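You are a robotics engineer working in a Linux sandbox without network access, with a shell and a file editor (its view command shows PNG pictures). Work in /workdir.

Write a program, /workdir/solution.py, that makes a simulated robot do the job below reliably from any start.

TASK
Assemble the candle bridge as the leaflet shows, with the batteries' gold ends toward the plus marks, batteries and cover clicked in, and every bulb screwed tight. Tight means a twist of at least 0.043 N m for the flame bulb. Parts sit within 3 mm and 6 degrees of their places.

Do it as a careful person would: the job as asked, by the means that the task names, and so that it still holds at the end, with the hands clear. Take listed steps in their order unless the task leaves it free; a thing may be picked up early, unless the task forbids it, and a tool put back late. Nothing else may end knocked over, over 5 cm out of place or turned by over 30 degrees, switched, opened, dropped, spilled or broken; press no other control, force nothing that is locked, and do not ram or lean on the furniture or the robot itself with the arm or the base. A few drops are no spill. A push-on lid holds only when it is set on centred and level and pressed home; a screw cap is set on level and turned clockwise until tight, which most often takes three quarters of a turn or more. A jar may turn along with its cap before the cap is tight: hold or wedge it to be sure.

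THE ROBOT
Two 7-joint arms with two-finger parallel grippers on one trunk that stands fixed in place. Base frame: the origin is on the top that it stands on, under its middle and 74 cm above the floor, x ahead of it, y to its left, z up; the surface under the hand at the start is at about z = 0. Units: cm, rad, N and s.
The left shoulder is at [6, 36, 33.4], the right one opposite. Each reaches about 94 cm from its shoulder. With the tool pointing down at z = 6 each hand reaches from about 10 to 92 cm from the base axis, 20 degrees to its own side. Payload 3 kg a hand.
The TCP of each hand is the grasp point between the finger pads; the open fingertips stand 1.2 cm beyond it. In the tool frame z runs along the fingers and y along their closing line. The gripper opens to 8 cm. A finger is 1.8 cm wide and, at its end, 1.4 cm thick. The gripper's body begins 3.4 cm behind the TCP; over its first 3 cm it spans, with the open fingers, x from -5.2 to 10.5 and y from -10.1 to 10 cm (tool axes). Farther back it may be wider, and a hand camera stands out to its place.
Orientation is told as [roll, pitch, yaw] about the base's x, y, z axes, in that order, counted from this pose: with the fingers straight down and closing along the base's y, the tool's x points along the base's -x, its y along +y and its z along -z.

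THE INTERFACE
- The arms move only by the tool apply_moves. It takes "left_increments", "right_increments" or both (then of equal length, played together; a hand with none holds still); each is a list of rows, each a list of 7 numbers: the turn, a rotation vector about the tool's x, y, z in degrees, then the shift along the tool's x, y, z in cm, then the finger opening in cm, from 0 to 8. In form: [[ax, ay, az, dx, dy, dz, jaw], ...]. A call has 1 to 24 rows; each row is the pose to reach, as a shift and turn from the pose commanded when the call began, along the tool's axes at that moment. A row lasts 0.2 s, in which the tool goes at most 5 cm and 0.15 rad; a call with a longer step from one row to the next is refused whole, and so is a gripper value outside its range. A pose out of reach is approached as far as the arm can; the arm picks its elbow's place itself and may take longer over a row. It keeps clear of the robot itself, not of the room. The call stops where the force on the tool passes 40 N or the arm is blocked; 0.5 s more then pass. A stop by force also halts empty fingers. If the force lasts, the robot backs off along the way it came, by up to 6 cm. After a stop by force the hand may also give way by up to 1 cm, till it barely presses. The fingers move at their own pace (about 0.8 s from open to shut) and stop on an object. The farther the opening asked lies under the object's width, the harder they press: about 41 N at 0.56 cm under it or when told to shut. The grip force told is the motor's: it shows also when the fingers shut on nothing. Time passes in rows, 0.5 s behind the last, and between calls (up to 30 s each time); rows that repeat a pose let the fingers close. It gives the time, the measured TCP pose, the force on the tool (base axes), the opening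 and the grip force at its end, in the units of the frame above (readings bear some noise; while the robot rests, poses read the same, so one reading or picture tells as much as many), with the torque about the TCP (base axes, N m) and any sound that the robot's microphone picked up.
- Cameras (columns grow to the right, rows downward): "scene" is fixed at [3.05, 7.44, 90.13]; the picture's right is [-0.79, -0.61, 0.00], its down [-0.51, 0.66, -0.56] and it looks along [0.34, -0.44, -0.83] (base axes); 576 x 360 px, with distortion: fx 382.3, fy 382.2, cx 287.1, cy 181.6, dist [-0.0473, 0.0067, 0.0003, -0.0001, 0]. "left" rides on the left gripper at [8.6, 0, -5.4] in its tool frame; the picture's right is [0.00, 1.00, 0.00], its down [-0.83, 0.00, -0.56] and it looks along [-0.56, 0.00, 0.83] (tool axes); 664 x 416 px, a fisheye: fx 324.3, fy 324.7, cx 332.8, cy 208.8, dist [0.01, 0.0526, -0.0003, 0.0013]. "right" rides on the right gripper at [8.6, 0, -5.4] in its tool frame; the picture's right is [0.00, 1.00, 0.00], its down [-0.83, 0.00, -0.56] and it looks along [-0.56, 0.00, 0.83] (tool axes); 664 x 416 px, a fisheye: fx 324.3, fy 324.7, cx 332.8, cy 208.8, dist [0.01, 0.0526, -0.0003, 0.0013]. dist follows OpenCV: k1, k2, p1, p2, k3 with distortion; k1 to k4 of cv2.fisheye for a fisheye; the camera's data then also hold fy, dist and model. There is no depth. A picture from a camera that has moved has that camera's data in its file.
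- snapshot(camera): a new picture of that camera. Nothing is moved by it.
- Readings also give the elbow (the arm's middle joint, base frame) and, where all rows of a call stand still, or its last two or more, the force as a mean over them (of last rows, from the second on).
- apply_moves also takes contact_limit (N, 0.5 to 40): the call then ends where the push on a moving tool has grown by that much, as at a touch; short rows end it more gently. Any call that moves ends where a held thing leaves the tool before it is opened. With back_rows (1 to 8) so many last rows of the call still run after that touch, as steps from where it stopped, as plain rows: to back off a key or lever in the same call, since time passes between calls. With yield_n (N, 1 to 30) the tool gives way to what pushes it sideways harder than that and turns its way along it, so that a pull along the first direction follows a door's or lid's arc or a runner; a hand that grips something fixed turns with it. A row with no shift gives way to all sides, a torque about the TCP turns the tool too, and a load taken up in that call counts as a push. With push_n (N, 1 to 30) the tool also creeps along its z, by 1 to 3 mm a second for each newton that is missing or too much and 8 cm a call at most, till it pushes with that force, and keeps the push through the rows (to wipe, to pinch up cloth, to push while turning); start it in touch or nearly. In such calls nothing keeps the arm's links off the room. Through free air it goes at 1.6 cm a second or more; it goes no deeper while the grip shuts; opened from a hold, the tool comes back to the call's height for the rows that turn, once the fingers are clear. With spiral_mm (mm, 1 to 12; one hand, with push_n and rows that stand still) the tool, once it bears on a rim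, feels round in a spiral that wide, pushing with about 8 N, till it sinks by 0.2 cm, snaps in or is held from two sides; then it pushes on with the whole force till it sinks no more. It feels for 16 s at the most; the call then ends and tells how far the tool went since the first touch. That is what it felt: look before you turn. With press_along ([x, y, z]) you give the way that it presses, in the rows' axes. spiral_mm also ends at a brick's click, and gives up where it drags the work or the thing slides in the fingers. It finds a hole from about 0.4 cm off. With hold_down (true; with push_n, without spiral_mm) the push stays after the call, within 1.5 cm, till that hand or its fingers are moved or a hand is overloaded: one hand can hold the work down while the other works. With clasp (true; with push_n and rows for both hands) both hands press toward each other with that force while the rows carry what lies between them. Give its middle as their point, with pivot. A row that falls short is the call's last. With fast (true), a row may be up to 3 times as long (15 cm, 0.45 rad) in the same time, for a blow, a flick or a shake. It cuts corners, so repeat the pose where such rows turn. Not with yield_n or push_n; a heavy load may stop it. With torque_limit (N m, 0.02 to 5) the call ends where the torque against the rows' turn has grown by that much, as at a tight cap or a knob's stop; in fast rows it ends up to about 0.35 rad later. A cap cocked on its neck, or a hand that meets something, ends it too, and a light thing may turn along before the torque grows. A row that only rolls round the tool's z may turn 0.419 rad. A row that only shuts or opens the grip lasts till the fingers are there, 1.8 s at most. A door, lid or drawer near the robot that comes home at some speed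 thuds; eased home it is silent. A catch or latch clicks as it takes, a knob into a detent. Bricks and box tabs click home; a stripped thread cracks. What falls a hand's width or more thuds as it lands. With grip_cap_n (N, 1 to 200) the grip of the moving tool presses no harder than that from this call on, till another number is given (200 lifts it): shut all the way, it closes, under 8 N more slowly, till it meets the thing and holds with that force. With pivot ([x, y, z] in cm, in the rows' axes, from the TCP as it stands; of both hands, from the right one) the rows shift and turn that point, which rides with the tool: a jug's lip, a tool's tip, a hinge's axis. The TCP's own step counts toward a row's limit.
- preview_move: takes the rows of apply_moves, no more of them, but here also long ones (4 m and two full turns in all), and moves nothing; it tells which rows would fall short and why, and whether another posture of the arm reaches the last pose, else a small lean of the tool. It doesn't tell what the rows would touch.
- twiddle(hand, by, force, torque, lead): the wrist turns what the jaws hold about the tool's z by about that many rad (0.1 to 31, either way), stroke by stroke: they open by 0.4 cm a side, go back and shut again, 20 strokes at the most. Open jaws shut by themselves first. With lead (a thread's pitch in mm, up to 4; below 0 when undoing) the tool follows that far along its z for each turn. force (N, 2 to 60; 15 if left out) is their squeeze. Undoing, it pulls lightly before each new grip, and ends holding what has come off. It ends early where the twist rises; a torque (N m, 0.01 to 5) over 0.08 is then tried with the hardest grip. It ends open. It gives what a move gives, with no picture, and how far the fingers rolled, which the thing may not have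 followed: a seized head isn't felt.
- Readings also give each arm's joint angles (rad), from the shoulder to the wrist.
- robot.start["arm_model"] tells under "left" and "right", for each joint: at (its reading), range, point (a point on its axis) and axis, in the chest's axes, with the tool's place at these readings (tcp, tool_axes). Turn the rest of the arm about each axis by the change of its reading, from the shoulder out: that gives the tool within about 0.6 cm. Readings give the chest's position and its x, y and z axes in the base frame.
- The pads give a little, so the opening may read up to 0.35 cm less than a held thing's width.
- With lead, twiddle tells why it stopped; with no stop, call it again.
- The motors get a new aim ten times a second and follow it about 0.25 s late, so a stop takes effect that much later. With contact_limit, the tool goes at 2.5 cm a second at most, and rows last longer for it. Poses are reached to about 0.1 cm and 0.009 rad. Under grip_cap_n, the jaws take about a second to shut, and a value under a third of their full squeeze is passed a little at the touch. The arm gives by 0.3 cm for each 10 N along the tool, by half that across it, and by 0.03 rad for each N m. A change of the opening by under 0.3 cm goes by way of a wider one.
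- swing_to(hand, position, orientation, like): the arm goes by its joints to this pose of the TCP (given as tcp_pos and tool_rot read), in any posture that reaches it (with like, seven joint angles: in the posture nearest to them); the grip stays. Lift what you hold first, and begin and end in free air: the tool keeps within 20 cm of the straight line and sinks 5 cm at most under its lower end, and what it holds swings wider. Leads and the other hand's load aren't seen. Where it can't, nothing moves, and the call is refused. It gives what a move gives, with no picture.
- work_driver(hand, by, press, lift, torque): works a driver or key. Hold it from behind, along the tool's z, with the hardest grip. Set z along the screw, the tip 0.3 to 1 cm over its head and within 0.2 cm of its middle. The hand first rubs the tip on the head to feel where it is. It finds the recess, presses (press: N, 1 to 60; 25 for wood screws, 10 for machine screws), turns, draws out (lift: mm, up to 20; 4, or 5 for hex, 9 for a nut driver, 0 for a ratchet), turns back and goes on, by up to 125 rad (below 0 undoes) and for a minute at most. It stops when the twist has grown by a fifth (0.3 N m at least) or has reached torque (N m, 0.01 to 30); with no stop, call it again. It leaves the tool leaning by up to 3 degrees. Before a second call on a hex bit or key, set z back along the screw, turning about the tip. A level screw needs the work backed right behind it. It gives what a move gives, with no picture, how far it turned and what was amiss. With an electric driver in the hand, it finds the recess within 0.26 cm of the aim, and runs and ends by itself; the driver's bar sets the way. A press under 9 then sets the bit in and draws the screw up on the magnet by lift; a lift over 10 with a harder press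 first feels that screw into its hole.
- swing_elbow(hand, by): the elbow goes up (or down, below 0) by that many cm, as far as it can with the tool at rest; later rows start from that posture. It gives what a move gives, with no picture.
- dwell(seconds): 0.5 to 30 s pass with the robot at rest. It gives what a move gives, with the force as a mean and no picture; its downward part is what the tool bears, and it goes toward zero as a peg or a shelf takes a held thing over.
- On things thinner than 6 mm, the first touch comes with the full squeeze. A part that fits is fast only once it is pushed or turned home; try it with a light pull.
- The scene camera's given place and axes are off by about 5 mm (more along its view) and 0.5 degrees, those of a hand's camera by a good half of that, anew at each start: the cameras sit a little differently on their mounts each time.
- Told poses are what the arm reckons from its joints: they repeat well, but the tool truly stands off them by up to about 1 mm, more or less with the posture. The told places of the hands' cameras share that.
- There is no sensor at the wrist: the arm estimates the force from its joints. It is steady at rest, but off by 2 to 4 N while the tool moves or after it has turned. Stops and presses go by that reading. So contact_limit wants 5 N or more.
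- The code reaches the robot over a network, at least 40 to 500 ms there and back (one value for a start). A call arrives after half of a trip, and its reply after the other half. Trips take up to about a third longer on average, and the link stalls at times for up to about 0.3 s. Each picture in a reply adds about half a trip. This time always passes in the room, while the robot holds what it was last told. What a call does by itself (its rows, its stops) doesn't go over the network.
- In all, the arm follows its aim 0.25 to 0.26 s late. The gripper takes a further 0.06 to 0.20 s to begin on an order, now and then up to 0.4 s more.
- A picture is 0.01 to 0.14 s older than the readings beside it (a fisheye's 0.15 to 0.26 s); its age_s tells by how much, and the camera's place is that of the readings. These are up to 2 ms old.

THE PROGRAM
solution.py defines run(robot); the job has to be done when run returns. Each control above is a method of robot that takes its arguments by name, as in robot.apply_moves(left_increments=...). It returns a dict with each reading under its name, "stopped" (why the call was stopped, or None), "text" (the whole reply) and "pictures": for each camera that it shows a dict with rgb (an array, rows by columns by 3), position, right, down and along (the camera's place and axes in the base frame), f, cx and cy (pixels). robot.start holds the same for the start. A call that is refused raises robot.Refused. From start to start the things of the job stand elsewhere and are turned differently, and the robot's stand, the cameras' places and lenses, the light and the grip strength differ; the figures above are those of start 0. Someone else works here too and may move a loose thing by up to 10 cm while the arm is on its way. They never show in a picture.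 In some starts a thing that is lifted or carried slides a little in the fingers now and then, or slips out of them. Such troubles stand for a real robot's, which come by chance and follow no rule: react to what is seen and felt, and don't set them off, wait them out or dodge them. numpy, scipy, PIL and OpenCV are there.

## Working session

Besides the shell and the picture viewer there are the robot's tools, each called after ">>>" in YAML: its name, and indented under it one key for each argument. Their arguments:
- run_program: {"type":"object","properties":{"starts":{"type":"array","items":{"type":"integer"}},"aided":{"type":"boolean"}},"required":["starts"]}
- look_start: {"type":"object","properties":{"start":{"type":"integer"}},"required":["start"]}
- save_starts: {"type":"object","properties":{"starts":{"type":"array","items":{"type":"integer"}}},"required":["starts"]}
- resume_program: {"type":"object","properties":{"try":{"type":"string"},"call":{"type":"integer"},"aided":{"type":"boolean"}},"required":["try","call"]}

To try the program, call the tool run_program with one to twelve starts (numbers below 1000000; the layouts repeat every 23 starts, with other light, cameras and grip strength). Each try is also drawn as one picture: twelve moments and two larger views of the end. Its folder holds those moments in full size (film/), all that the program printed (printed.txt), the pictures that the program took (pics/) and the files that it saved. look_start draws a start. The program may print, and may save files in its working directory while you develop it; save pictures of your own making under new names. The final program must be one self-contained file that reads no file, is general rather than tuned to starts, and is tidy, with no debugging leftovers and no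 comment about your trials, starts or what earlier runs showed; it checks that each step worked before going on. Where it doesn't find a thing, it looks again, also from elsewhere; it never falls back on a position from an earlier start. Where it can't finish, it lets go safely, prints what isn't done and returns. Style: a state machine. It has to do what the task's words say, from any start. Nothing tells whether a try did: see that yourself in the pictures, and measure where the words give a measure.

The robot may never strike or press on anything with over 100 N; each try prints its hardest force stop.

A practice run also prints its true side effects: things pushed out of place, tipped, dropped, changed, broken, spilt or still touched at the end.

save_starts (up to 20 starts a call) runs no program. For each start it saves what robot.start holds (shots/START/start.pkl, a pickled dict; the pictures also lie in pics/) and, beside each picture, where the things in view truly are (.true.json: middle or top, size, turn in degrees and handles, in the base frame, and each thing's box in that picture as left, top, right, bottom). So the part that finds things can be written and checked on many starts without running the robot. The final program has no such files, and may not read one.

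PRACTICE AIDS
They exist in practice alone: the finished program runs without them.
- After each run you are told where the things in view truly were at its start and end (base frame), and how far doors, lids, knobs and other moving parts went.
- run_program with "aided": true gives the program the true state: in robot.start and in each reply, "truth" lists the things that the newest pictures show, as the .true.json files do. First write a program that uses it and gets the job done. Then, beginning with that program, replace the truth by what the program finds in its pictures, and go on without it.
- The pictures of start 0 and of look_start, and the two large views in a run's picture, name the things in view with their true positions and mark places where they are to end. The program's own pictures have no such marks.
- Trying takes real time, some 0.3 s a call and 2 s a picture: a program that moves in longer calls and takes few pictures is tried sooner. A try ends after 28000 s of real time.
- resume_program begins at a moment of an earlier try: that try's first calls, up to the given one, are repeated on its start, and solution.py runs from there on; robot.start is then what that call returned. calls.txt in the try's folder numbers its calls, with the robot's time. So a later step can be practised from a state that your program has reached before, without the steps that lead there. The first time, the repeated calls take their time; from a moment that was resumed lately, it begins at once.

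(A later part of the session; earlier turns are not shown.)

```bash
cd /workdir && cat src/d_view.py; cat dev/mk.sh dev/lib.py dev/t22.py dev/t50.py
```

```text
# ---------------------------------------------------------------- pictures

# Hue (degrees) and saturation of each colour once the table's tint is taken out: none, full, full, none.
COLOURS = {
    "red": ((-16, -8, 9, 15), (0.35, 0.48, 1.0, 1.1)),
    "gold": ((37, 40.5, 60, 75), (0.2, 0.33, 1.0, 1.1)),
    "amber": ((33.5, 36, 40.5, 43), (0.25, 0.36, 0.6, 0.72)),
    "dark wood": ((0, 5, 23, 27), (0.12, 0.2, 1.0, 1.1)),
    "green": ((115, 130, 156, 168), (0.25, 0.34, 1.0, 1.1)),
    "blue": ((222, 229, 245, 260), (0.12, 0.2, 1.0, 1.1)),
    "mat": ((95, 120, 165, 185), (0.08, 0.14, 1.0, 1.1)),
    "blue mat": ((200, 212, 240, 255), (0.12, 0.18, 1.0, 1.1)),
    "grey": ((-50, -45, 325, 330), (-0.2, -0.1, 0.14, 0.22)),
}


def ramp(values, corners):
    return np.interp(values, corners, (0, 1, 1, 0)).astype(np.float32)


def table_tint(rgb):
    """The colour of the bright, nearly grey surface that fills most of a picture."""
    pixels = rgb[:int(0.67 * len(rgb)):4, ::4].reshape(-1, 3) + 1.0
    logs = np.log(pixels)
    tints = logs - logs.mean(1, keepdims=True)
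    bright = (pixels.mean(1) >= np.median(pixels.mean(1))) & (pixels.max(1) < 250)
    tint = np.zeros(3)
    for width in (0.3, 0.08):
        alike = bright & (norm(tints - tint) < width)
        if alike.any():
            tint = np.median(tints[alike], 0)
    return tint


class Camera:
    """A hand's fisheye camera: its lens, its tint, and how it sits on the tool."""

    def __init__(self, picture, tool):
        u, _, vt = np.linalg.svd(np.array([picture["right"], picture["down"], picture["along"]]).T)
        self.told = self.mount = tool.inverse().times(Pose(vec(*picture["position"]), u @ vt))
        self.focal, self.centre = vec(picture["f"], picture["fy"]), vec(picture["cx"], picture["cy"])
        angles = np.linspace(0, 1.6, 800)
        self.lens = angles, angles * np.polyval([*picture["dist"][::-1], 1], angles ** 2)
        self.tints = []


class View:
    """A picture from a hand's camera; `held` is the part in its fingers, in the tool's frame."""

    def __init__(self, rgb, camera, tool, opening, held=None):
        self.rgb, self.camera, self.tool, self.opening, self.held = rgb, camera, tool, opening, held
        self.smooth = cv2.GaussianBlur(rgb.astype(np.float32), (0, 0), 0.8)

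    @property
    def pose(self):
        return self.tool.times(self.camera.mount)

    def project(self, points):
        q = self.pose.local(points)
        off_axis = norm(q[..., :2]) + 1e-9
        bent = np.interp(np.arctan2(off_axis, q[..., 2]), *self.camera.lens)
        return q[..., :2] * (bent / off_axis)[..., None] * self.camera.focal + self.camera.centre

    def on_level(self, pixels, z):
        """Where the rays of the pixels meet a level plane."""
        m = (pixels - self.camera.centre) / self.camera.focal
        angle = np.interp(norm(m), *self.camera.lens[::-1])[..., None]
        rays = np.concatenate([unit(m) * np.sin(angle), np.cos(angle)], -1) @ self.pose.R.T
        return self.pose.p + rays * (z - self.pose.p[2]) / np.minimum(rays[..., 2:], -0.05)

    @functools.lru_cache(maxsize=72)
    def colour(self, name):
        """How much each pixel is of the named colour, from 0 to 1."""
        if name == "open":
            return self.past_fingers()
        if name == "hsv":
            hsv = cv2.cvtColor(self.smooth * np.exp(-np.median(self.camera.tints, 0)).astype(np.float32), cv2.COLOR_RGB2HSV)
            hsv[..., 0] = (hsv[..., 0] + 40) % 360 - 40
            hsv[..., 2] /= np.percentile(hsv[::4, ::4, 2], 85)
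            return hsv
        hue, saturation, value = np.moveaxis(self.colour("hsv"), -1, 0)
        if name == "glare":
            return ramp(self.smooth[..., :2].min(-1), (232, 246, 300, 301))
        if name == "black":
            return ramp(value, (-2, -1, 0.33, 0.48)) * ramp(saturation, (-2, -1, 0.14, 0.24))
        if name == "white":
            return ramp(value, (0.35, 0.5, 9, 10)) * self.colour("grey")
        if name == "things":
            return 1 - np.maximum.reduce([self.colour(bare) for bare in ("grey", "mat", "blue mat")])
        hues, saturations = COLOURS[name]
        share = ramp(hue, hues) * ramp(saturation, saturations)
        return np.maximum(share, 0.8 * self.colour("glare")) if name == "gold" else share

    def past_fingers(self):
        """1 where the picture shows the room, 0 where it shows the gripper or what that holds."""
        height, width = self.rgb.shape[:2]
        mask = np.ones((height, width), np.uint8)
        bodies = [(solid.corners + vec(0, self.opening / 2, 0)) * vec(1, side, 1) for solid in FINGER for side in (1, -1)]
        for corners in bodies + ([self.held.pose.apply(self.held.kind.corners)] if self.held else []):
            cv2.fillConvexPoly(mask, cv2.convexHull(self.project(self.tool.apply(corners)).round().astype(np.int32)), 0)
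        palm = self.project(self.tool.apply([[2.0, y, -3.4] for y in np.linspace(-10, 10, 21)]))
        cv2.fillPoly(mask, [np.vstack([palm, [[width + 99, height + 99], [-99, height + 99]]]).astype(np.int32)], 0)
        return cv2.erode(mask, np.ones((7, 7), np.uint8), borderValue=0).astype(np.float32)

    @staticmethod
    def sample(image, pixels):
        count = pixels.size // 2
        grid = np.zeros((count // 256 + 1, 256, 2), np.float32)
        grid.reshape(-1, 2)[:count] = pixels.reshape(-1, 2)
        values = cv2.remap(image, grid, None, cv2.INTER_LINEAR)
        return values.reshape(-1, *image.shape[2:])[:count].reshape(*pixels.shape[:-1], *image.shape[2:])

    def colour_at(self, name, points):
        return self.sample(self.colour(name), self.project(points))

    def colours_at(self, names, pixels):
        """Each row of pixels is looked up in its own colour."""
        shares = np.zeros(pixels.shape[:-1])
        for name in set(names.tolist()) - {""}:
            shares[names == name] = self.sample(self.colour(name), pixels[names == name])
        return shares

    def shows(self, points, others=(), margin=0.1):
        visible = self.colour_at("open", points) > 0.5
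        eye = self.pose.p
        rays = unit(points - eye)
        for other in others:
            near = visible & in_line(rays, other.pose.p - eye, other.kind.radius + margin)
            if near.any():
                visible[near] = ~other.hides(points[near], eye, margin)
        return visible


# ---------------------------------------------------------------- fitting shapes to pictures

class Trace:
    """The contrast that a picture has across edges expected at `points`, up to `span` pixels either way."""

    def __init__(self, view, points, tangents, outward, colours, span):
        self.view, self.points = view, points
        pixels = view.project(points)
        slopes = (view.project(points[:, None] + 0.01 * np.eye(3)) - pixels[:, None]) / 0.01
        along = unit(np.einsum("nk,nkj->nj", tangents, slopes))
        normals = along[:, ::-1] * vec(1, -1)
        normals *= np.where(dot(np.einsum("nkj,nj->nk", slopes, normals), outward) < 0, -1, 1)[:, None]
        self.gains = np.einsum("nkj,nj->nk", slopes, normals)
        self.pixels, self.normals, self.span = pixels, normals, span
        offsets = np.arange(-span - 2, span + 2.1, 0.5)
        lines = pixels[:, None] + offsets[:, None] * normals[:, None]
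        profile = sum(view.sample(view.smooth, lines + aside * along[:, None]) for aside in (-1, 0, 1)) / 3
        change = profile[:, 6:-2] - profile[:, 2:-6]
        brightness = change.mean(-1, keepdims=True)
        slope = norm(0.6 * brightness + 1.5 * (change - brightness))
        contrast = slope / (profile[:, 4:-4].mean(-1) + 60)
        share = view.colours_at(colours, lines)
        self.coloured = colours != ""
        self.drop = share[:, :-8] - share[:, 8:]
        self.strength = contrast / (contrast + 0.12) * (1 + 0.7 * self.drop)
        self.offsets = offsets[4:-4]
        before, middle, after = slope[:, :-2], slope[:, 1:-1], slope[:, 2:]
        self.peaks = np.where((middle > before) & (middle >= after), self.strength[:, 1:-1], 0)
        self.places = self.offsets[1:-1] + np.clip(0.25 * (before - after) / np.minimum(before - 2 * middle + after, -1e-6), -0.5, 0.5)

    def match(self, expected, window):
        """The place and strength of the best edge near each expected offset."""
        merit = self.peaks * np.exp(-0.5 * ((self.places - expected[:, None]) / window) ** 2)
        best = np.arange(len(merit)), merit.argmax(1)
        return self.places[best], np.where(merit[best] > 0.01, self.peaks[best], 0)

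    def support(self, expected):
        """The mean strength at the expected offsets, for each row of them."""
        columns = np.clip(2 * (expected + self.span) + 0.5, 0, len(self.offsets) - 1).astype(int)
        return self.strength.take(columns + len(self.offsets) * np.arange(len(self.points))).mean(-1)


def trace(view, thing, others=(), span=4):
    """The edges that the view should show of the thing; None if there are too few."""
    if not view.colour_at("open", thing.pose.apply(thing.kind.edges[::7, 0])).any():
        return None
    eye = view.pose.p
    points, tangents, first, second = np.moveaxis(thing.kind.edges @ thing.pose.R.T, 1, 0)
    points = points + thing.pose.p
    toward = unit(eye - points)
    facing = dot(first, toward) > 0, dot(second, toward) > 0
    outline = facing[0] != facing[1]
    chosen = (outline | (facing[0] & (dot(first, second) < 0.5))) & (norm(cross(tangents, toward)) > 0.3)
    chosen[chosen] = view.shows(points[chosen], others)
    chosen[chosen] = ~thing.hides(points[chosen], eye, -0.03)
    if chosen.sum() < 8:
        return None
    colours = np.where(outline, thing.kind.edge_colours, "")
    return Trace(view, points[chosen], tangents[chosen], (first + second)[chosen], colours[chosen], span)


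def motion_gains(found, about):
    """Pixels by which each edge moves for a shift (3 columns) and a turn about a point (3 more)."""
    return np.hstack([found.gains, cross(found.points - about, found.gains)])


def search(traces, gains, rounds=4, count=300):
    """The step, in units of its spread, that lays the edges on the most contrast."""
    random = np.random.default_rng(0)
    best = np.zeros(gains[0].shape[1])
    weights = unit(np.array([len(found.points) for found in traces], float)) ** 2
    for width in 0.45 ** np.arange(rounds):
        steps = best + width * np.vstack([np.zeros_like(best), random.normal(size=(count, len(best)))])
        merit = sum(weight * found.support(steps @ gain.T) for weight, found, gain in zip(weights, traces, gains))
        best = steps[np.argmax(merit - 0.003 * dot(steps, steps))]
    return best


def solve(traces, gains, step, prior=0.0, windows=(2.5, 1.8, 1.3, 1.0)):
    """The least-squares step onto the nearest edges; `prior` is the step that is expected beforehand."""
    gain = np.vstack(gains)
    trust = np.concatenate([np.full(len(g), 4 / (1 + len(g) / 40)) for g in gains])
    for window in windows:
        places, strengths = np.hstack([found.match(g @ step, window) for found, g in zip(traces, gains)])
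        weights = trust * strengths ** 2 / (1 + ((places - gain @ step) / (0.5 * window)) ** 2)
        step = np.linalg.solve(gain.T * weights @ gain + np.eye(len(step)), gain.T * weights @ places + prior)
    return step


def fit(thing, views, spread, others=(), span=8, rough=True):
    """Moves the thing onto its edges in the views; `spread` is how far it may be off in shift and turn."""
    spread = vec(*spread)
    moved = np.zeros(6)
    for reach in ((span, 4) if rough else (4, 3)):
        traces = [found for found in (trace(view, thing, others, reach) for view in views) if found]
        if not traces:
            return False
        gains = [motion_gains(found, thing.pose.p) * spread for found in traces]
        step = solve(traces, gains, search(traces, gains) if rough else np.zeros(6), -moved)
        thing.pose = thing.pose.nudged(step * spread)
        moved, rough = moved + step, False
    return True


def pad_trace(view, span):
    """The edges of the two dark pads."""
    edges = []
    for mirror, (start, end, outward) in itertools.product((vec(1, 1, 1), vec(1, -1, 1)), PAD_EDGES):
        edges += [np.array([point + vec(0, view.opening / 2, 0), unit(end - start), outward]) * mirror
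                  for point in np.linspace(start, end, 8)]
    points, tangents, outward = np.moveaxis(np.array(edges) @ view.tool.R.T, 1, 0)
    return Trace(view, points + view.tool.p, tangents, outward, np.array(["black"] * len(edges)), span)


def mount_gains(found):
    """Pixels by which each edge moves for a shift and a turn of the camera on its tool."""
    return -(motion_gains(found, found.view.pose.p).reshape(-1, 3) @ found.view.tool.R).reshape(-1, 6)


def calibrate(views, bridge):
    """Sets each camera's mount so that the pads and the bridge appear where they do."""
    mount_spread, arm_spread = np.repeat([0.25, 0.005], 3), np.repeat([0.04, 0.001], 3)
    bridge_spread = vec(0.5, 0.5, 0.1, 0, 0, 0.02)
    cameras = list({view.camera: None for view in views})
    for camera in cameras:
        traces = [pad_trace(view, 24) for view in views if view.camera is camera][:4]
        step = search(traces, [0.2 * mount_gains(found)[:, :3] for found in traces], rounds=5, count=2000)
        camera.mount = camera.mount.shifted(0.2 * step)
    fit(bridge, views, bridge_spread, span=12)
    moved = np.zeros((1 + len(cameras) + len(views), 6))
    for windows in ((4, 3, 2), (2, 1.4, 1), (1.4, 1)):
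        traces, gains = [], []
        for number, view in enumerate(views, 1 + len(cameras)):
            for found, on_bridge in ((pad_trace(view, 5), False), (trace(view, bridge, span=5), True)):
                if found:
                    gain = np.zeros((len(found.points), *moved.shape))
                    gain[:, 0] = on_bridge * bridge_spread * motion_gains(found, bridge.pose.p)
                    gain[:, 1 + cameras.index(view.camera)] = mount_spread * mount_gains(found)
                    gain[:, number] = on_bridge * arm_spread * mount_gains(found)
                    traces.append(found)
                    gains.append(gain.reshape(len(gain), -1))
        steps = solve(traces, gains, np.zeros(moved.size), -moved.ravel(), windows).reshape(-1, 6)
        moved[:1 + len(cameras)] += steps[:1 + len(cameras)]
        bridge.pose = bridge.pose.nudged(steps[0] * bridge_spread)
        for camera, step in zip(cameras, steps[1:]):
            camera.mount = camera.mount.nudged(step * mount_spread)
#!/bin/bash
# mk.sh final | mk.sh ['python line'] [experiment file]
cd /workdir; cat src/a_head.py src/b_kin.py src/c_shapes.py src/c2_hand.py src/[d-z]_*.py > solution.py
if [ "$1" != final ]; then cat dev/dbg.py >> solution.py; [ -n "$2" ] && cat dev/$2 >> solution.py; [ -n "$1" ] && echo "$1" >> solution.py; fi; python3 -m py_compile solution.py && wc -l solution.py
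import sys,glob,pickle,time,json; sys.path.insert(0,'/workdir/dev')
for f in sorted(glob.glob('/workdir/src/*.py'),key=lambda f:f.split('/')[-1].replace('_','0')): exec(compile(open(f).read(),f,'exec'))
from mont import mont
from showlog import logpath
from tr import alltruth
np.set_printoptions(precision=3,suppress=True,linewidth=170)
def toolpose(r,h): return Pose(vec(*r[h+'_tcp_pos']),Rotation.from_euler('xyz',r[h+'_tool_rot']).as_matrix()@TOOL_DOWN)
def views(path,cams=None,tint=True):
    L=pickle.load(open(path,'rb')); cams={} if cams is None else cams; V=[]
    for l in L:
        h=l['cam']; t=toolpose(l['reply'],h)
        if h not in cams: cams[h]=Camera(l['pic'],t)
        v=View(l['pic']['rgb'],cams[h],t,l['reply'][h+'_opening']); v.hand=h; v.tag=l.get('tag',''); V.append(v)
        if tint: cams[h].tints.append(table_tint(v.rgb))
    return V,cams
def draw(v,things,sc=2,others=(),crop=None,gam=.7):
    im=cv2.resize((255*(v.rgb[:,:,::-1]/255.)**gam).astype(np.uint8),None,fx=sc,fy=sc,interpolation=cv2.INTER_CUBIC)
    for t in things:
        f=t if isinstance(t,Trace) else trace(v,t,[o for o in others if o is not t],3)
        if not f: continue
        pl,st=f.match(np.zeros(len(f.points)),1.)
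        for p,e,s in zip(f.pixels,pl,st): cv2.circle(im,tuple(np.round(((p+.5)*sc-.5)*8).astype(int).tolist()),8,(0,255,0) if abs(e)<.6 and s>.15 else (0,0,255),-1,cv2.LINE_AA,3)
    if crop: im=im[crop[1]*sc:crop[3]*sc,crop[0]*sc:crop[2]*sc]
    return im
def survey(s):
    V,cams=views(logpath(s)); m,b=pickle.load(open(f'/workdir/dev/cal{s}.pkl','rb'))
    for h in cams: cams[h].mount=Pose(*m[h])
    return V,cams,Thing(BRIDGE,Pose(*b))
def zoom(v,things,centre,r=40,size=360,others=()):
    c=np.clip(v.project(centre),r,(664-r,416-r)).astype(int); sc=max(2,round(size/2/r))
    return cv2.resize(draw(v,things,sc,others,crop=(c[0]-r,c[1]-r,c[0]+r,c[1]+r)),(size,size),interpolation=cv2.INTER_AREA)
KINDS={k.name:k for k in (COVER,BATTERY,SLEEVE,RING,BULB)}
def world(s):
    m,l,P,cov=pickle.load(open(f'/workdir/dev/world{s}.pkl','rb'))
    return Thing(MAT,Pose(*m)),Thing(LEAFLET,Pose(*l)),[Thing(KINDS[k],Pose(*p)) for k,p in P],cov
def ck(run,n=None):
    fs=sorted(glob.glob(f'/workdir/runs/{run}/ck*.pkl'),key=lambda f:int(f.split('ck')[-1][:-4]))
    return pickle.load(open(fs[-1] if n is None else [f for f in fs if int(f.split('ck')[-1][:-4])<=n][-1],'rb'))
def scene_from(w,cov=None):
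    S=Scene(Thing(BRIDGE,Pose(*w['bridge'])),Thing(MAT,Pose(*w['mat'])),Thing(LEAFLET,Pose(*w['leaflet']))); S.stale=False
    for k,p,a in w['loose']: S.loose.append(Thing(KINDS[k],Pose(*p))); S.loose[-1].set_aside=a
    for x,f in zip(S.seats,w['seats']): x.filled,x.fast,x.done=f
    if cov:
        S.clutter.covered=cov
        for c in cov: S.clutter.gaps[c]=CELL*(ndimage.distance_transform_edt(~cov[c])-ndimage.distance_transform_edt(cov[c]))
    return S
def looks(run):
    L=pickle.load(open(f'/workdir/runs/{run}/looks.pkl','rb')); c=ck(run); cams={}
    for h,d in c['cams'].items(): cams[h]=object.__new__(Camera); vars(cams[h]).update(d,told=Pose(*d['told']),mount=Pose(*d['mount']))
    fs=[f for f in sorted(glob.glob(f'/workdir/runs/{run}/pics/*.png'),key=lambda f:int(f.split('/')[-1].split('_')[0])) if not f.split('/')[-1].startswith('000')]
    def view(i):
        l=L[i]; v=View(cv2.imread(fs[i])[:,:,::-1].copy(),cams[l['hand']],Pose(*l['tool']),l['opening'],l['held'] and Thing(KINDS[l['held'][0]],Pose(*l['held'][1]))); v.log=l; return v
    return L,view
def planner_from(run,n=None):
    c=ck(run,n); d=c['start']; S=scene_from(c['world'],c['cov']); ch=Pose(np.array(d['chest position']),np.array(d['chest axes']).T)
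    return S,Planner(S,{h:Arm(d['arm_model'][h],ch) for h in HANDS})
exec(open('/workdir/dev/lib.py').read()); import os
def scene_of(s):
    d=pickle.load(open(f'/workdir/shots/{s}/start.pkl','rb')); ch=Pose(np.array(d['chest position']),np.array(d['chest axes']).T)
    A={h:Arm(d['arm_model'][h],ch) for h in HANDS}; m,l,P,cov=world(s); b=Thing(BRIDGE,Pose(*pickle.load(open(f'/workdir/dev/cal{s}.pkl','rb'))[1]))
    S=Scene(b,m,l); S.loose=P; S.clutter.covered=cov
    for c in cov: S.clutter.gaps[c]=CELL*(ndimage.distance_transform_edt(~cov[c])-ndimage.distance_transform_edt(cov[c]))
    return S,Planner(S,A)
tl=lambda st:int(np.degrees(np.arccos(-st.pose.R[2,2].clip(-1,1))))
def show(t): return '%s%.1f(%d/%d%s)'%(t.pick.hand[0],t.cost,tl(t.pick),tl(t.place),(' z%.1f'%t.place.pose.p[2])*(t.part.kind is COVER)+'~'*bool(t.grip.aside)+''.join(c for c,st in zip('pP',(t.pick,t.place)) if abs(st.q[4])>1.8))
def far(st,ends): return next(g for g in (Pl.along(st.hand,st.q,st.pose,e) for e in ends) if g is not None)
def trip(t):
    h=t.pick.hand; o=''; pts=np.vstack([PALM_POINTS,finger_points(t.grip.width+1)]); q=Q[h]
    for st,held in ((t.pick,0),(t.place,1)):
        g=far(st,[st.before.raised(5),st.before.raised(3),st.before] if held else [st.pose.backed(d) for d in (13,10,7,4)])
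        t0=time.time(); r=Route(Pl,h,q,g,np.vstack([pts,t.grip.pose.local(t.part.kind.hull)]) if held else pts).find(); TT[0]+=time.time()-t0
        if r is None: o+='!route%d'%held; pickle.dump((s,h,q,g,t.grip.pose.local(t.part.kind.hull) if held else np.zeros((0,3)),t.grip.width,[x.filled for x in S.seats],[(p.kind.name,tuple(p.pose)) for p in S.loose]),open('/tmp/fail%d_%d.pkl'%(s,len(hops)),'wb'))
        else: hops.append(len(r))
        q=far(st,[st.pose.raised(d) for d in (6,4.8,3.6,2)]+[st.after])
        if not held: S.loose.remove(t.part)
    S.loose.append(t.part); Q[h]=g; return o
if __name__=='__main__':
  for s in map(int,sys.argv[1:]):
    S,Pl=scene_of(s); out=''; t0=time.time(); last=None; Q={h:Pl.arms[h].at for h in HANDS}; hops=[]; TT=[0]
    for seat in S.seats[:int(os.environ.get('N',18))]:
        if seat.kind is not last: out+=' |'+seat.kind.name[:3]; last=seat.kind
        while True:
            t=Pl.next_transfer(seat); to=t and t.seat
            if t: out+=trip(t)
            if to or not t: break
            out+=' [%s %s]'%(t.part.kind.name[:3],show(t)); t.part.pose=t.place.pose.times(t.grip.pose.inverse()); t.part.set_aside+=1
        if t: out+=' '+(show(t) if t.cost>2 else t.pick.hand[0]); S.loose.remove(t.part)
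        else: out+=' NONE'
        seat.filled=True
    print(s,'%.0fs'%(time.time()-t0),'%.0fs'%TT[0],np.bincount(hops)[1:],out,flush=True)
from t41 import *
D=data(); A=D[0]['A']
for h in HANDS:
    P,X,p,R=A[h].joints(A[h].at); print(h,A[h].side,(-A[h].side*X[4])@unit(P[3]-P[4]),A[h].shoulder_bar(A[h].at)/7,X[1])
def room(d):
    h=d['hand']; o=HANDS[1-HANDS.index(h)]; arm,oth=d['A'][h],d['A'][o]; q=d['q'][h]
    m,r=arm.balls(q); T=arm.pose(q); H=T.apply(np.vstack([PALM_POINTS,finger_points(4)])); m2=np.vstack([m,T.apply(PALM_POINTS[:60])]); r2=np.r_[r,np.full(60,-.6)]
    G={'own':from_bar(m2,arm.shoulder,arm.shoulder_bar(q))-8.5-r2,'oth':from_bar(m2,oth.shoulder,oth.shoulder_bar(d['q'][o]))-8.5-r2,
       'ocol':norm(m[:,:2]-oth.shoulder[:2])-9-r,'scol':from_bar(m,arm.shoulder*(1,1,.5),arm.shoulder*(0,0,.5))-9-r,'pole':norm(m[:,:2]-(-6,0))-6-r,
       'hb':np.min([norm(H[:,:2]-b)-np.interp(H[:,2],(14,17,40,50),(10.5,9,9,0)) for b in BASES.values()],0),'hp':norm(H[:,:2]-(-6,0))-8.5}
    k=min(G,key=lambda k:G[k].min()); return G[k].min(),k,G[k].argmin()
if __name__=='__main__':
    R=[(room(d),d) for d in D]
    for k in 'own oth ocol scol pole hb hp'.split():
        b=np.sort([r[0] for r,d in R if r[1]==k and d['lab']!='ok']); o=np.sort([r[0] for r,d in R if r[1]==k and d['lab']=='ok'])
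        print(k,len(b),np.percentile(b,[0,25,50,75,90]).round(1) if len(b) else '',b[b>.8].round(1),'ok',o[:5].round(1))
    for r,d in R:
        if d['lab']!='ok' and r[0]>1.2:
            h=d['hand']; o=HANDS[1-HANDS.index(h)]; print(np.round(r[0],1),r[1:],d['lab'],d['tag'],h,d['pose'][0].round(0),d['q'][h].round(1),d['q'][o][:3].round(1),d['text'][-40:])
```

```bash
cd /workdir && cat dev/dbg.py dev/ed.py dev/t41.py dev/lg.sh dev/ev.sh dev/st.py; ls dev | tr '\n' ' '; ls runs | tr '\n' ' ' | head -c 1500; df -h /workdir | tail -1
```

```text
# ==== dev hook ====
import pickle,time,traceback,resource
class D: n=0; truth=[]; f=open('dbg.txt','w',buffering=1); looks=[]; state=''; job=None; pics=0; t0=time.process_time()
def say(*a): print(*a,file=D.f)
def r2(v,n=2): return np.round(np.asarray(v,float),n).tolist()
_call=Link.call
def call(s,control,**a):
    D.n+=1
    try: r=_call(s,control,**a)
    except Trouble as e: D.n-=1; say(f' {control} REFUSED',str(e)[20:70],r2(a.get('position',0),1),r2(a.get('like',0))); raise
    h=a.get('hand') or a.get('camera') or ('left' if 'left_increments' in a else 'right' if 'right_increments' in a else D.job.hand.name)
    if control=='snapshot': D.truth=r.get('truth') or []; D.pics+=1; say(f' #{D.n} snap {len(D.looks)}',[l for l in r['text'].split('\n') if 'heard' in l] or '')
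    else:
        ex=[l[:110] for l in r['text'].split('\n') if not l.startswith(('left_','right_','chest','clock','left joints','right joints','stops so','stopped in','strokes'))]
        if control!='dwell' or ex: say(f" #{D.n} {control[:5]}{'*'*('contact_limit' in a)} {h[0]} t={r['clock']:.0f} p={r[h+'_tcp_pos']} r={r2(r[h+'_tool_rot'])} F={r[h+'_contact_force']} o={r[h+'_opening']} g={r[h+'_gripper_force']}",r2(r[h+'_joint angles'],1) if control=='swing_to' else '',ex or '')
    return r
Link.call=call
_look=Hand.look
def look(s):
    v=_look(s); J=D.job
    D.looks.append(dict(n=D.n,state=D.state,hand=s.name,tool=tuple(v.tool),opening=v.opening,truth=D.truth,mount=tuple(s.camera.mount),held=s.held and (s.held.kind.name,tuple(s.held.pose)),seat=J.seat and J.scene.seats.index(J.seat),world=world_of(J)))
    return v
Hand.look=look
def world_of(J):
    S=J.scene
    return S and dict(bridge=tuple(S.bridge.pose),mat=tuple(S.mat.pose),leaflet=tuple(S.leaflet.pose),loose=[(p.kind.name,tuple(p.pose),p.set_aside) for p in S.loose],seats=[(x.filled,x.fast,x.done) for x in S.seats])
TN={'battery':'battery','cover':'battery cover','drip ring':'drip ring','sleeve':'candle sleeve','bulb':'flame bulb','bridge':'candle bridge'}
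def err(kind,pose):
    p=pose.raised(7.4).p if kind is BRIDGE else pose.p
    T=[t for t in D.truth if t['name']==TN[kind.name]]
    if not T: return ''
    t=min(T,key=lambda t:norm(vec(*t['centre'])-p)); return f"err={r2(p-t['centre'])} tilt={t['tilt']}"+(f" yaw={np.degrees(heading(pose.R[:,0])):.1f}/{t['yaw']}" if kind is BRIDGE else '')
_shows=Job.shows
def shows(s,views,thing,*but):
    e=evidence(thing,views,s.scene.things(thing,*but)) or 0
    say(f'   {thing.kind.name} ev={e:.2f} p={r2(thing.pose.p)} ax={r2(thing.axis)}',err(thing.kind,thing.pose),('off='+str(r2(thing.pose.p-s.scene.part_at(but[0]).pose.p))) if but else ''); return _shows(s,views,thing,*but)
Job.shows=shows
_agree=agreement
def agreement(thing,views,others):
    a=_agree(thing,views,others); say(f'   bridge agree={a:.2f} p={r2(thing.pose.p)}',err(thing.kind,thing.pose)); return a
_held=Job.locate_held
def held(s,view):
    _held(s,view); g=s.transfer.grip.pose.inverse(); v=View(view.rgb,view.camera,Pose(np.zeros(3),np.eye(3)),view.opening)
    say(f'   held d={r2(s.held.pose.p-g.p)} rot={r2(to_rotvec(s.held.pose.R@g.R.T))} ev={evidence(s.held,[v],[]) or 0:.2f} ag={_agree(s.held,[v],[]):.2f}',err(s.held.kind,view.tool.times(s.held.pose)))
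Job.locate_held=held
_step=Job.step
def step(s,state):
    D.job=s; D.state=state.name; say(f"{state.name} {s.seat.name if s.seat else ''} cpu={time.process_time()-D.t0:.0f}/{resource.getrusage(0).ru_maxrss>>10}")
    if state.name=='CHOOSE':
        S=s.scene; pickle.dump(dict(world=world_of(s),cams={h:(vars(x.camera)|dict(told=tuple(x.camera.told),mount=tuple(x.camera.mount))) for h,x in s.hands.items()},cov=S.clutter.covered,start={k:v for k,v in s.link.robot.start.items() if k!='pictures'},jaw={h:x.jaw for h,x in s.hands.items()},hand=s.hand.name,middle=s.middle),open(f'ck{D.n}.pkl','wb'))
    try: r=_step(s,state)
    except Trouble as e: say('  TROUBLE',e); raise
    except Exception: say(traceback.format_exc()); raise
    finally: pickle.dump(D.looks,open('looks.pkl','wb'))
    if state.name=='CHOOSE' and r.name=='LOOK':
        t=s.transfer; say(f"   {t.pick.hand} cost={t.cost:.1f} {t.part.kind.name} at {r2(t.part.pose.p,1)} grip={[g is t.grip for g in GRIPS[t.part.kind]].index(True)} {'seat' if t.seat else 'ASIDE'}")
    if state.name=='CHOOSE' and D.stop and s.seat and s.scene.seats.index(s.seat)>=D.stop: return State.FINISH
    return r
Job.step=step
D.stop=0
D.resume=None; D.exp=None
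def restored(robot,run,n):
    c=pickle.load(open(f'/workdir/runs/{run}/ck{n}.pkl','rb')); D.n=n
    class R:
        Refused=robot.Refused
        def __getattr__(s,k): return getattr(robot,k)
    r=R(); r.start={**c['start'],**{k:v for k,v in robot.dwell(seconds=0.5).items() if k!='pictures'},'pictures':{h:None for h in HANDS}}; D.n+=1
    init=Camera.__init__; Camera.__init__=lambda *a:None; J=Job(r); Camera.__init__=init
    for h,d in c['cams'].items(): vars(J.hands[h].camera).update(d,told=Pose(*d['told']),mount=Pose(*d['mount'])); J.hands[h].jaw=c['jaw'][h]
    K={k.name:k for k in (COVER,BATTERY,SLEEVE,RING,BULB)}; w=c['world']
    S=Scene(Thing(BRIDGE,Pose(*w['bridge'])),Thing(MAT,Pose(*w['mat'])),Thing(LEAFLET,Pose(*w['leaflet']))); S.stale=False
    for k,p,a in w['loose']: S.loose.append(Thing(K[k],Pose(*p))); S.loose[-1].set_aside=a
    for x,f in zip(S.seats,w['seats']): x.filled,x.fast,x.done=f
    S.clutter.covered=cov=c['cov']
    for k in cov: S.clutter.gaps[k]=CELL*(ndimage.distance_transform_edt(~cov[k])-ndimage.distance_transform_edt(cov[k]))
    J.scene=S; J.planner=Planner(S,{h:x.arm for h,x in J.hands.items()}); J.hand=J.hands[c['hand']]; J.middle=c['middle']; J.surveys=1; D.job=J
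    return J
def run(robot):
    if not D.resume: return Job(robot).run()
    J=restored(robot,*D.resume)
    if D.exp:
        try: D.exp(J)
        except Exception: say(traceback.format_exc()); raise
        finally: pickle.dump(D.looks,open('looks.pkl','wb'))
    else:
        sv=Job.survey
        def once(s): Job.survey=sv; return State.CHOOSE
        Job.survey=once; J.run()
def sub(p,*pairs):
    p='/workdir/src/'+p; s=open(p).read()
    for a,b in pairs:
        assert s.count(a)==1,(p,s.count(a),a); s=s.replace(a,b)
    open(p,'w').write(s)
def between(p,a,b,new):
    p='/workdir/src/'+p; s=open(p).read(); i=s.index(a); j=s.index(b,i) if b else len(s)
    open(p,'w').write(s[:i]+new+s[j:])
from lib import *
def data():
    D=[]
    for s in (17,9,10,8):
        S,Pl=planner_from(f'028_start{s}')
        for p in pickle.load(open(f'/workdir/runs/028_start{s}/probes.pkl','rb')):
            t=p['text']+(p['stopped'] or ''); lab='other' if 'other arm' in t else 'body' if "robot's body" in t else 'ok'
            D.append(dict(p,lab=lab,A=Pl.arms,blocked=bool(p['stopped'])))
    return D
def seg(a,b,n): return list(np.linspace(a,b,n))
def moving(A,q,sg):
    P,X,p,R=A.joints(q); z=R[:,2]; W=P[4]; E=P[3]; f=unit(X[4]*np.sign(X[4]@(W-E))); l=X[5]
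    T=Pose(p,R)
    return {'palm':(T.apply(PALM_POINTS),0),'fing':(T.apply(finger_points(4)),0),'l7':(seg(p-13*z,p-18*z,3),4.4),'l6':(seg(p-21*z,p-25*z,3),4.4),'W':([W],4.5),
      'W+':(seg(W+4*l,W+8*l,2),4.5),'W-':(seg(W-4*l,W-8*l,2),4.5),'fore':(seg(W-21*f,W-33*f,4),5.5),'s+':(seg(W+8*l-6*f,W+8*l-20*f,4),2.5),'s-':(seg(W-8*l-6*f,W-8*l-20*f,4),2.5),'E':(seg(E-6*X[3],E+6*X[3],3),5.5)}
def fixed(A,q):
    P,X,p,R=A.joints(q); S=P[0]; l=X[1]
    return {'base':(seg(S-33.4*UP,S-24*UP,5),7),'col':(seg(S-19*UP,S-4*UP,6),5.5),'sh+':(seg(S,S+7*l,3),5.5),'sh-':(seg(S,S-7*l,3),5.5),'upper':(seg(S+.2*(P[2]-S),P[2],8),5.5),'E':(seg(P[3]-6*X[3],P[3]+6*X[3],3),5.5)}
def gaps(d):
    h=d['hand']; o=HANDS[1-HANDS.index(h)]; M=moving(d['A'][h],d['q'][h],1); G={}
    F={'o.'+k:v for k,v in fixed(d['A'][o],d['q'][o]).items()}|{'s.'+k:v for k,v in fixed(d['A'][h],d['q'][h]).items() if k not in('E','upper')}|{'pole':(seg(vec(0,0,0),vec(0,0,90),46),2)}
    for a,(pa,ra) in M.items():
        for b,(pb,rb) in F.items(): G[a,b]=norm(np.array(pa)[:,None]-np.array(pb)).min()-ra-rb
    return G
if __name__=='__main__':
    D=data()
    for d in D: d['G']=gaps(d)
    keys=list(D[0]['G'])
    for h in HANDS:
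        print(h); ok=[d for d in D if d['hand']==h]
        lo={k:np.sort([d['G'][k] for d in ok])[:4] for k in keys}
        for k in keys:
            if lo[k][0]<3.5: print(k,lo[k].round(1),end='; ')
        print()
#!/bin/bash
# lg.sh RUN 'start-regex' [nlines] [width] : log from the first match on, surveys shortened
awk -v pat="$2" '$0~pat{f=1} f' /workdir/runs/$1/dbg.txt | awk '/^SURVEY/{s=1;print;next} /^[A-Z]/{s=0} {if(!s||$0!~/^ #/)print}' | sed 's/ g=[0-9.]*//; s/, /,/g; s/ cpu=.*//' | cut -c1-${4:-150} | head -${3:-60}
#!/bin/bash
# ev.sh RUN : condensed log (no plain moves)
awk '/^SURVEY/{s=1;print;next} /^[A-Z]/{s=0} {if(!s||$0!~/^ #/)print}' /workdir/runs/$1/dbg.txt | grep -v "snap [0-9]\|^ #.* $\|twidd\|heard: snap" | sed 's/ g=[0-9.]*//; s/, /,/g; s/ cpu=.*//; s/ tilt=0//' | cut -c1-${2:-160}
import re,sys,glob,collections,numpy as np
A=collections.defaultdict(list)
for f in sorted(sum((glob.glob(f'/workdir/runs/{r}*/dbg.txt') for r in sys.argv[1:]),[])):
    st=''; run=f.split('/')[-2]; ins=collections.Counter(); ev=[]
    for l in open(f):
        if re.match('[A-Z]+ ',l):
            st=l.split()[0]; seat=' '.join(l.split()[1:-1]); kind=seat.split(' at')[0]; cpu=l.split('=')[-1].strip()
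            if st=='INSERT': ins[seat]+=1
            if st=='SURVEY' and seat: ev.append('survey@'+seat)
        m=re.match(r'   held d=(\[.*?\]) rot=(\[.*?\]) ev=(\S+) ag=(\S+)',l)
        if m:
            d,r=np.array(eval(m[1])),np.array(eval(m[2])); A['held',kind].append((float(m[3]),float(m[4])))
            if np.abs(d).max()>.2 or np.abs(r).max()>.05: ev.append(f'{st[:2]}:{seat}:d{d.round(1).tolist()}r{r[1]}')
        m=re.match(r'   (\D+) ev=(\S+) p=',l)
        if m: A[st,m[1]].append((float(m[2]),0))
        m=re.match(r'   bridge agree=(\S+)',l)
        if m: A['bridge',kind].append((float(m[1]),0))
        if 'TROUBLE' in l: ev.append('T:'+seat+':'+l[10:45].strip())
    print(run,'cpu',cpu,{k:v for k,v in ins.items() if v>1},*dict.fromkeys(ev),sep=' | ')
if len(sys.argv)>1:
  for k in sorted(A):
    a=np.array(A[k]); print(k,len(a),np.sort(a[:,0])[:4],np.median(a[:,0]).round(2),*((np.sort(a[:,1])[:4],np.median(a[:,1]).round(2)) if k[0]=='held' else ()))
ba.pkl ba.py ba2.py ba3.py ba4.py cal0.pkl cal1.pkl cal10.pkl cal11.pkl cal12.pkl cal13.pkl cal14.pkl cal15.pkl cal16.pkl cal17.pkl cal18.pkl cal19.pkl cal2.pkl cal20.pkl cal21.pkl cal22.pkl cal3.pkl cal4.pkl cal5.pkl cal6.pkl cal7.pkl cal8.pkl cal9.pkl cam.py col.py dbg.py e1.py e10.py e11.py e12.py e13.py e14.py e2.py e3.py e4.py e5.py e6.py e7.py e8.py e9.py ed.py ev.sh lg.sh lib.py mk.sh mont.py mounts.pkl ortho.py pad.py pad2.py pad3.py rect.py showlog.py sl.py st.py t1.py t10.py t11.py t12.py t13.py t14.py t15.py t16.py t17.py t18.py t19.py t2.py t20.py t21.py t22.py t23.py t24.py t25.py t26.py t27.py t28.py t29.py t3.py t30.py t31.py t32.py t33.py t34.py t35.py t36.py t37.py t38.py t39.py t4.py t40.py t41.py t42.py t43.py t44.py t45.py t46.py t47.py t48.py t49.py t5.py t50.py t6.py t7.py t8.py t9.py tr.py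 world0.pkl world1.pkl world10.pkl world11.pkl world12.pkl world13.pkl world14.pkl world15.pkl world16.pkl world17.pkl world18.pkl world19.pkl world2.pkl world20.pkl world21.pkl world22.pkl world3.pkl world4.pkl world5.pkl world6.pkl world7.pkl world8.pkl world9.pkl x1.py x20.py xl.py xlib.py 003_start21 004_start11 005_start21 006_start0 006_start1 006_start10 006_start11 006_start2 006_start3 006_start4 006_start5 006_start6 006_start7 006_start8 006_start9 007_start12 007_start13 007_start14 007_start15 007_start16 007_start17 007_start18 007_start19 007_start20 007_start21 007_start22 008_start20 009_start20 010_start20 011_start20 012_start20 013_start20 014_start20 015_start15 015_start20 015_start3 016_start20 017_start20 018_start2 018_start20 019_start20 020_start20 021_start1 021_start20 021_start9 022_start9 023_start9 024_start9 025_start9 026_start1 026_start2 026_start20 026_start9 027_start100 027_start103 027_start104 027_start106 027_start108 027_start109 027_start110 027_start114 027_start115 027_start96 028_start0 028_start10 028_start17 028_start5 028_start8 028_start9 /dev/vda        252G  3.3G   78G   5% /
```

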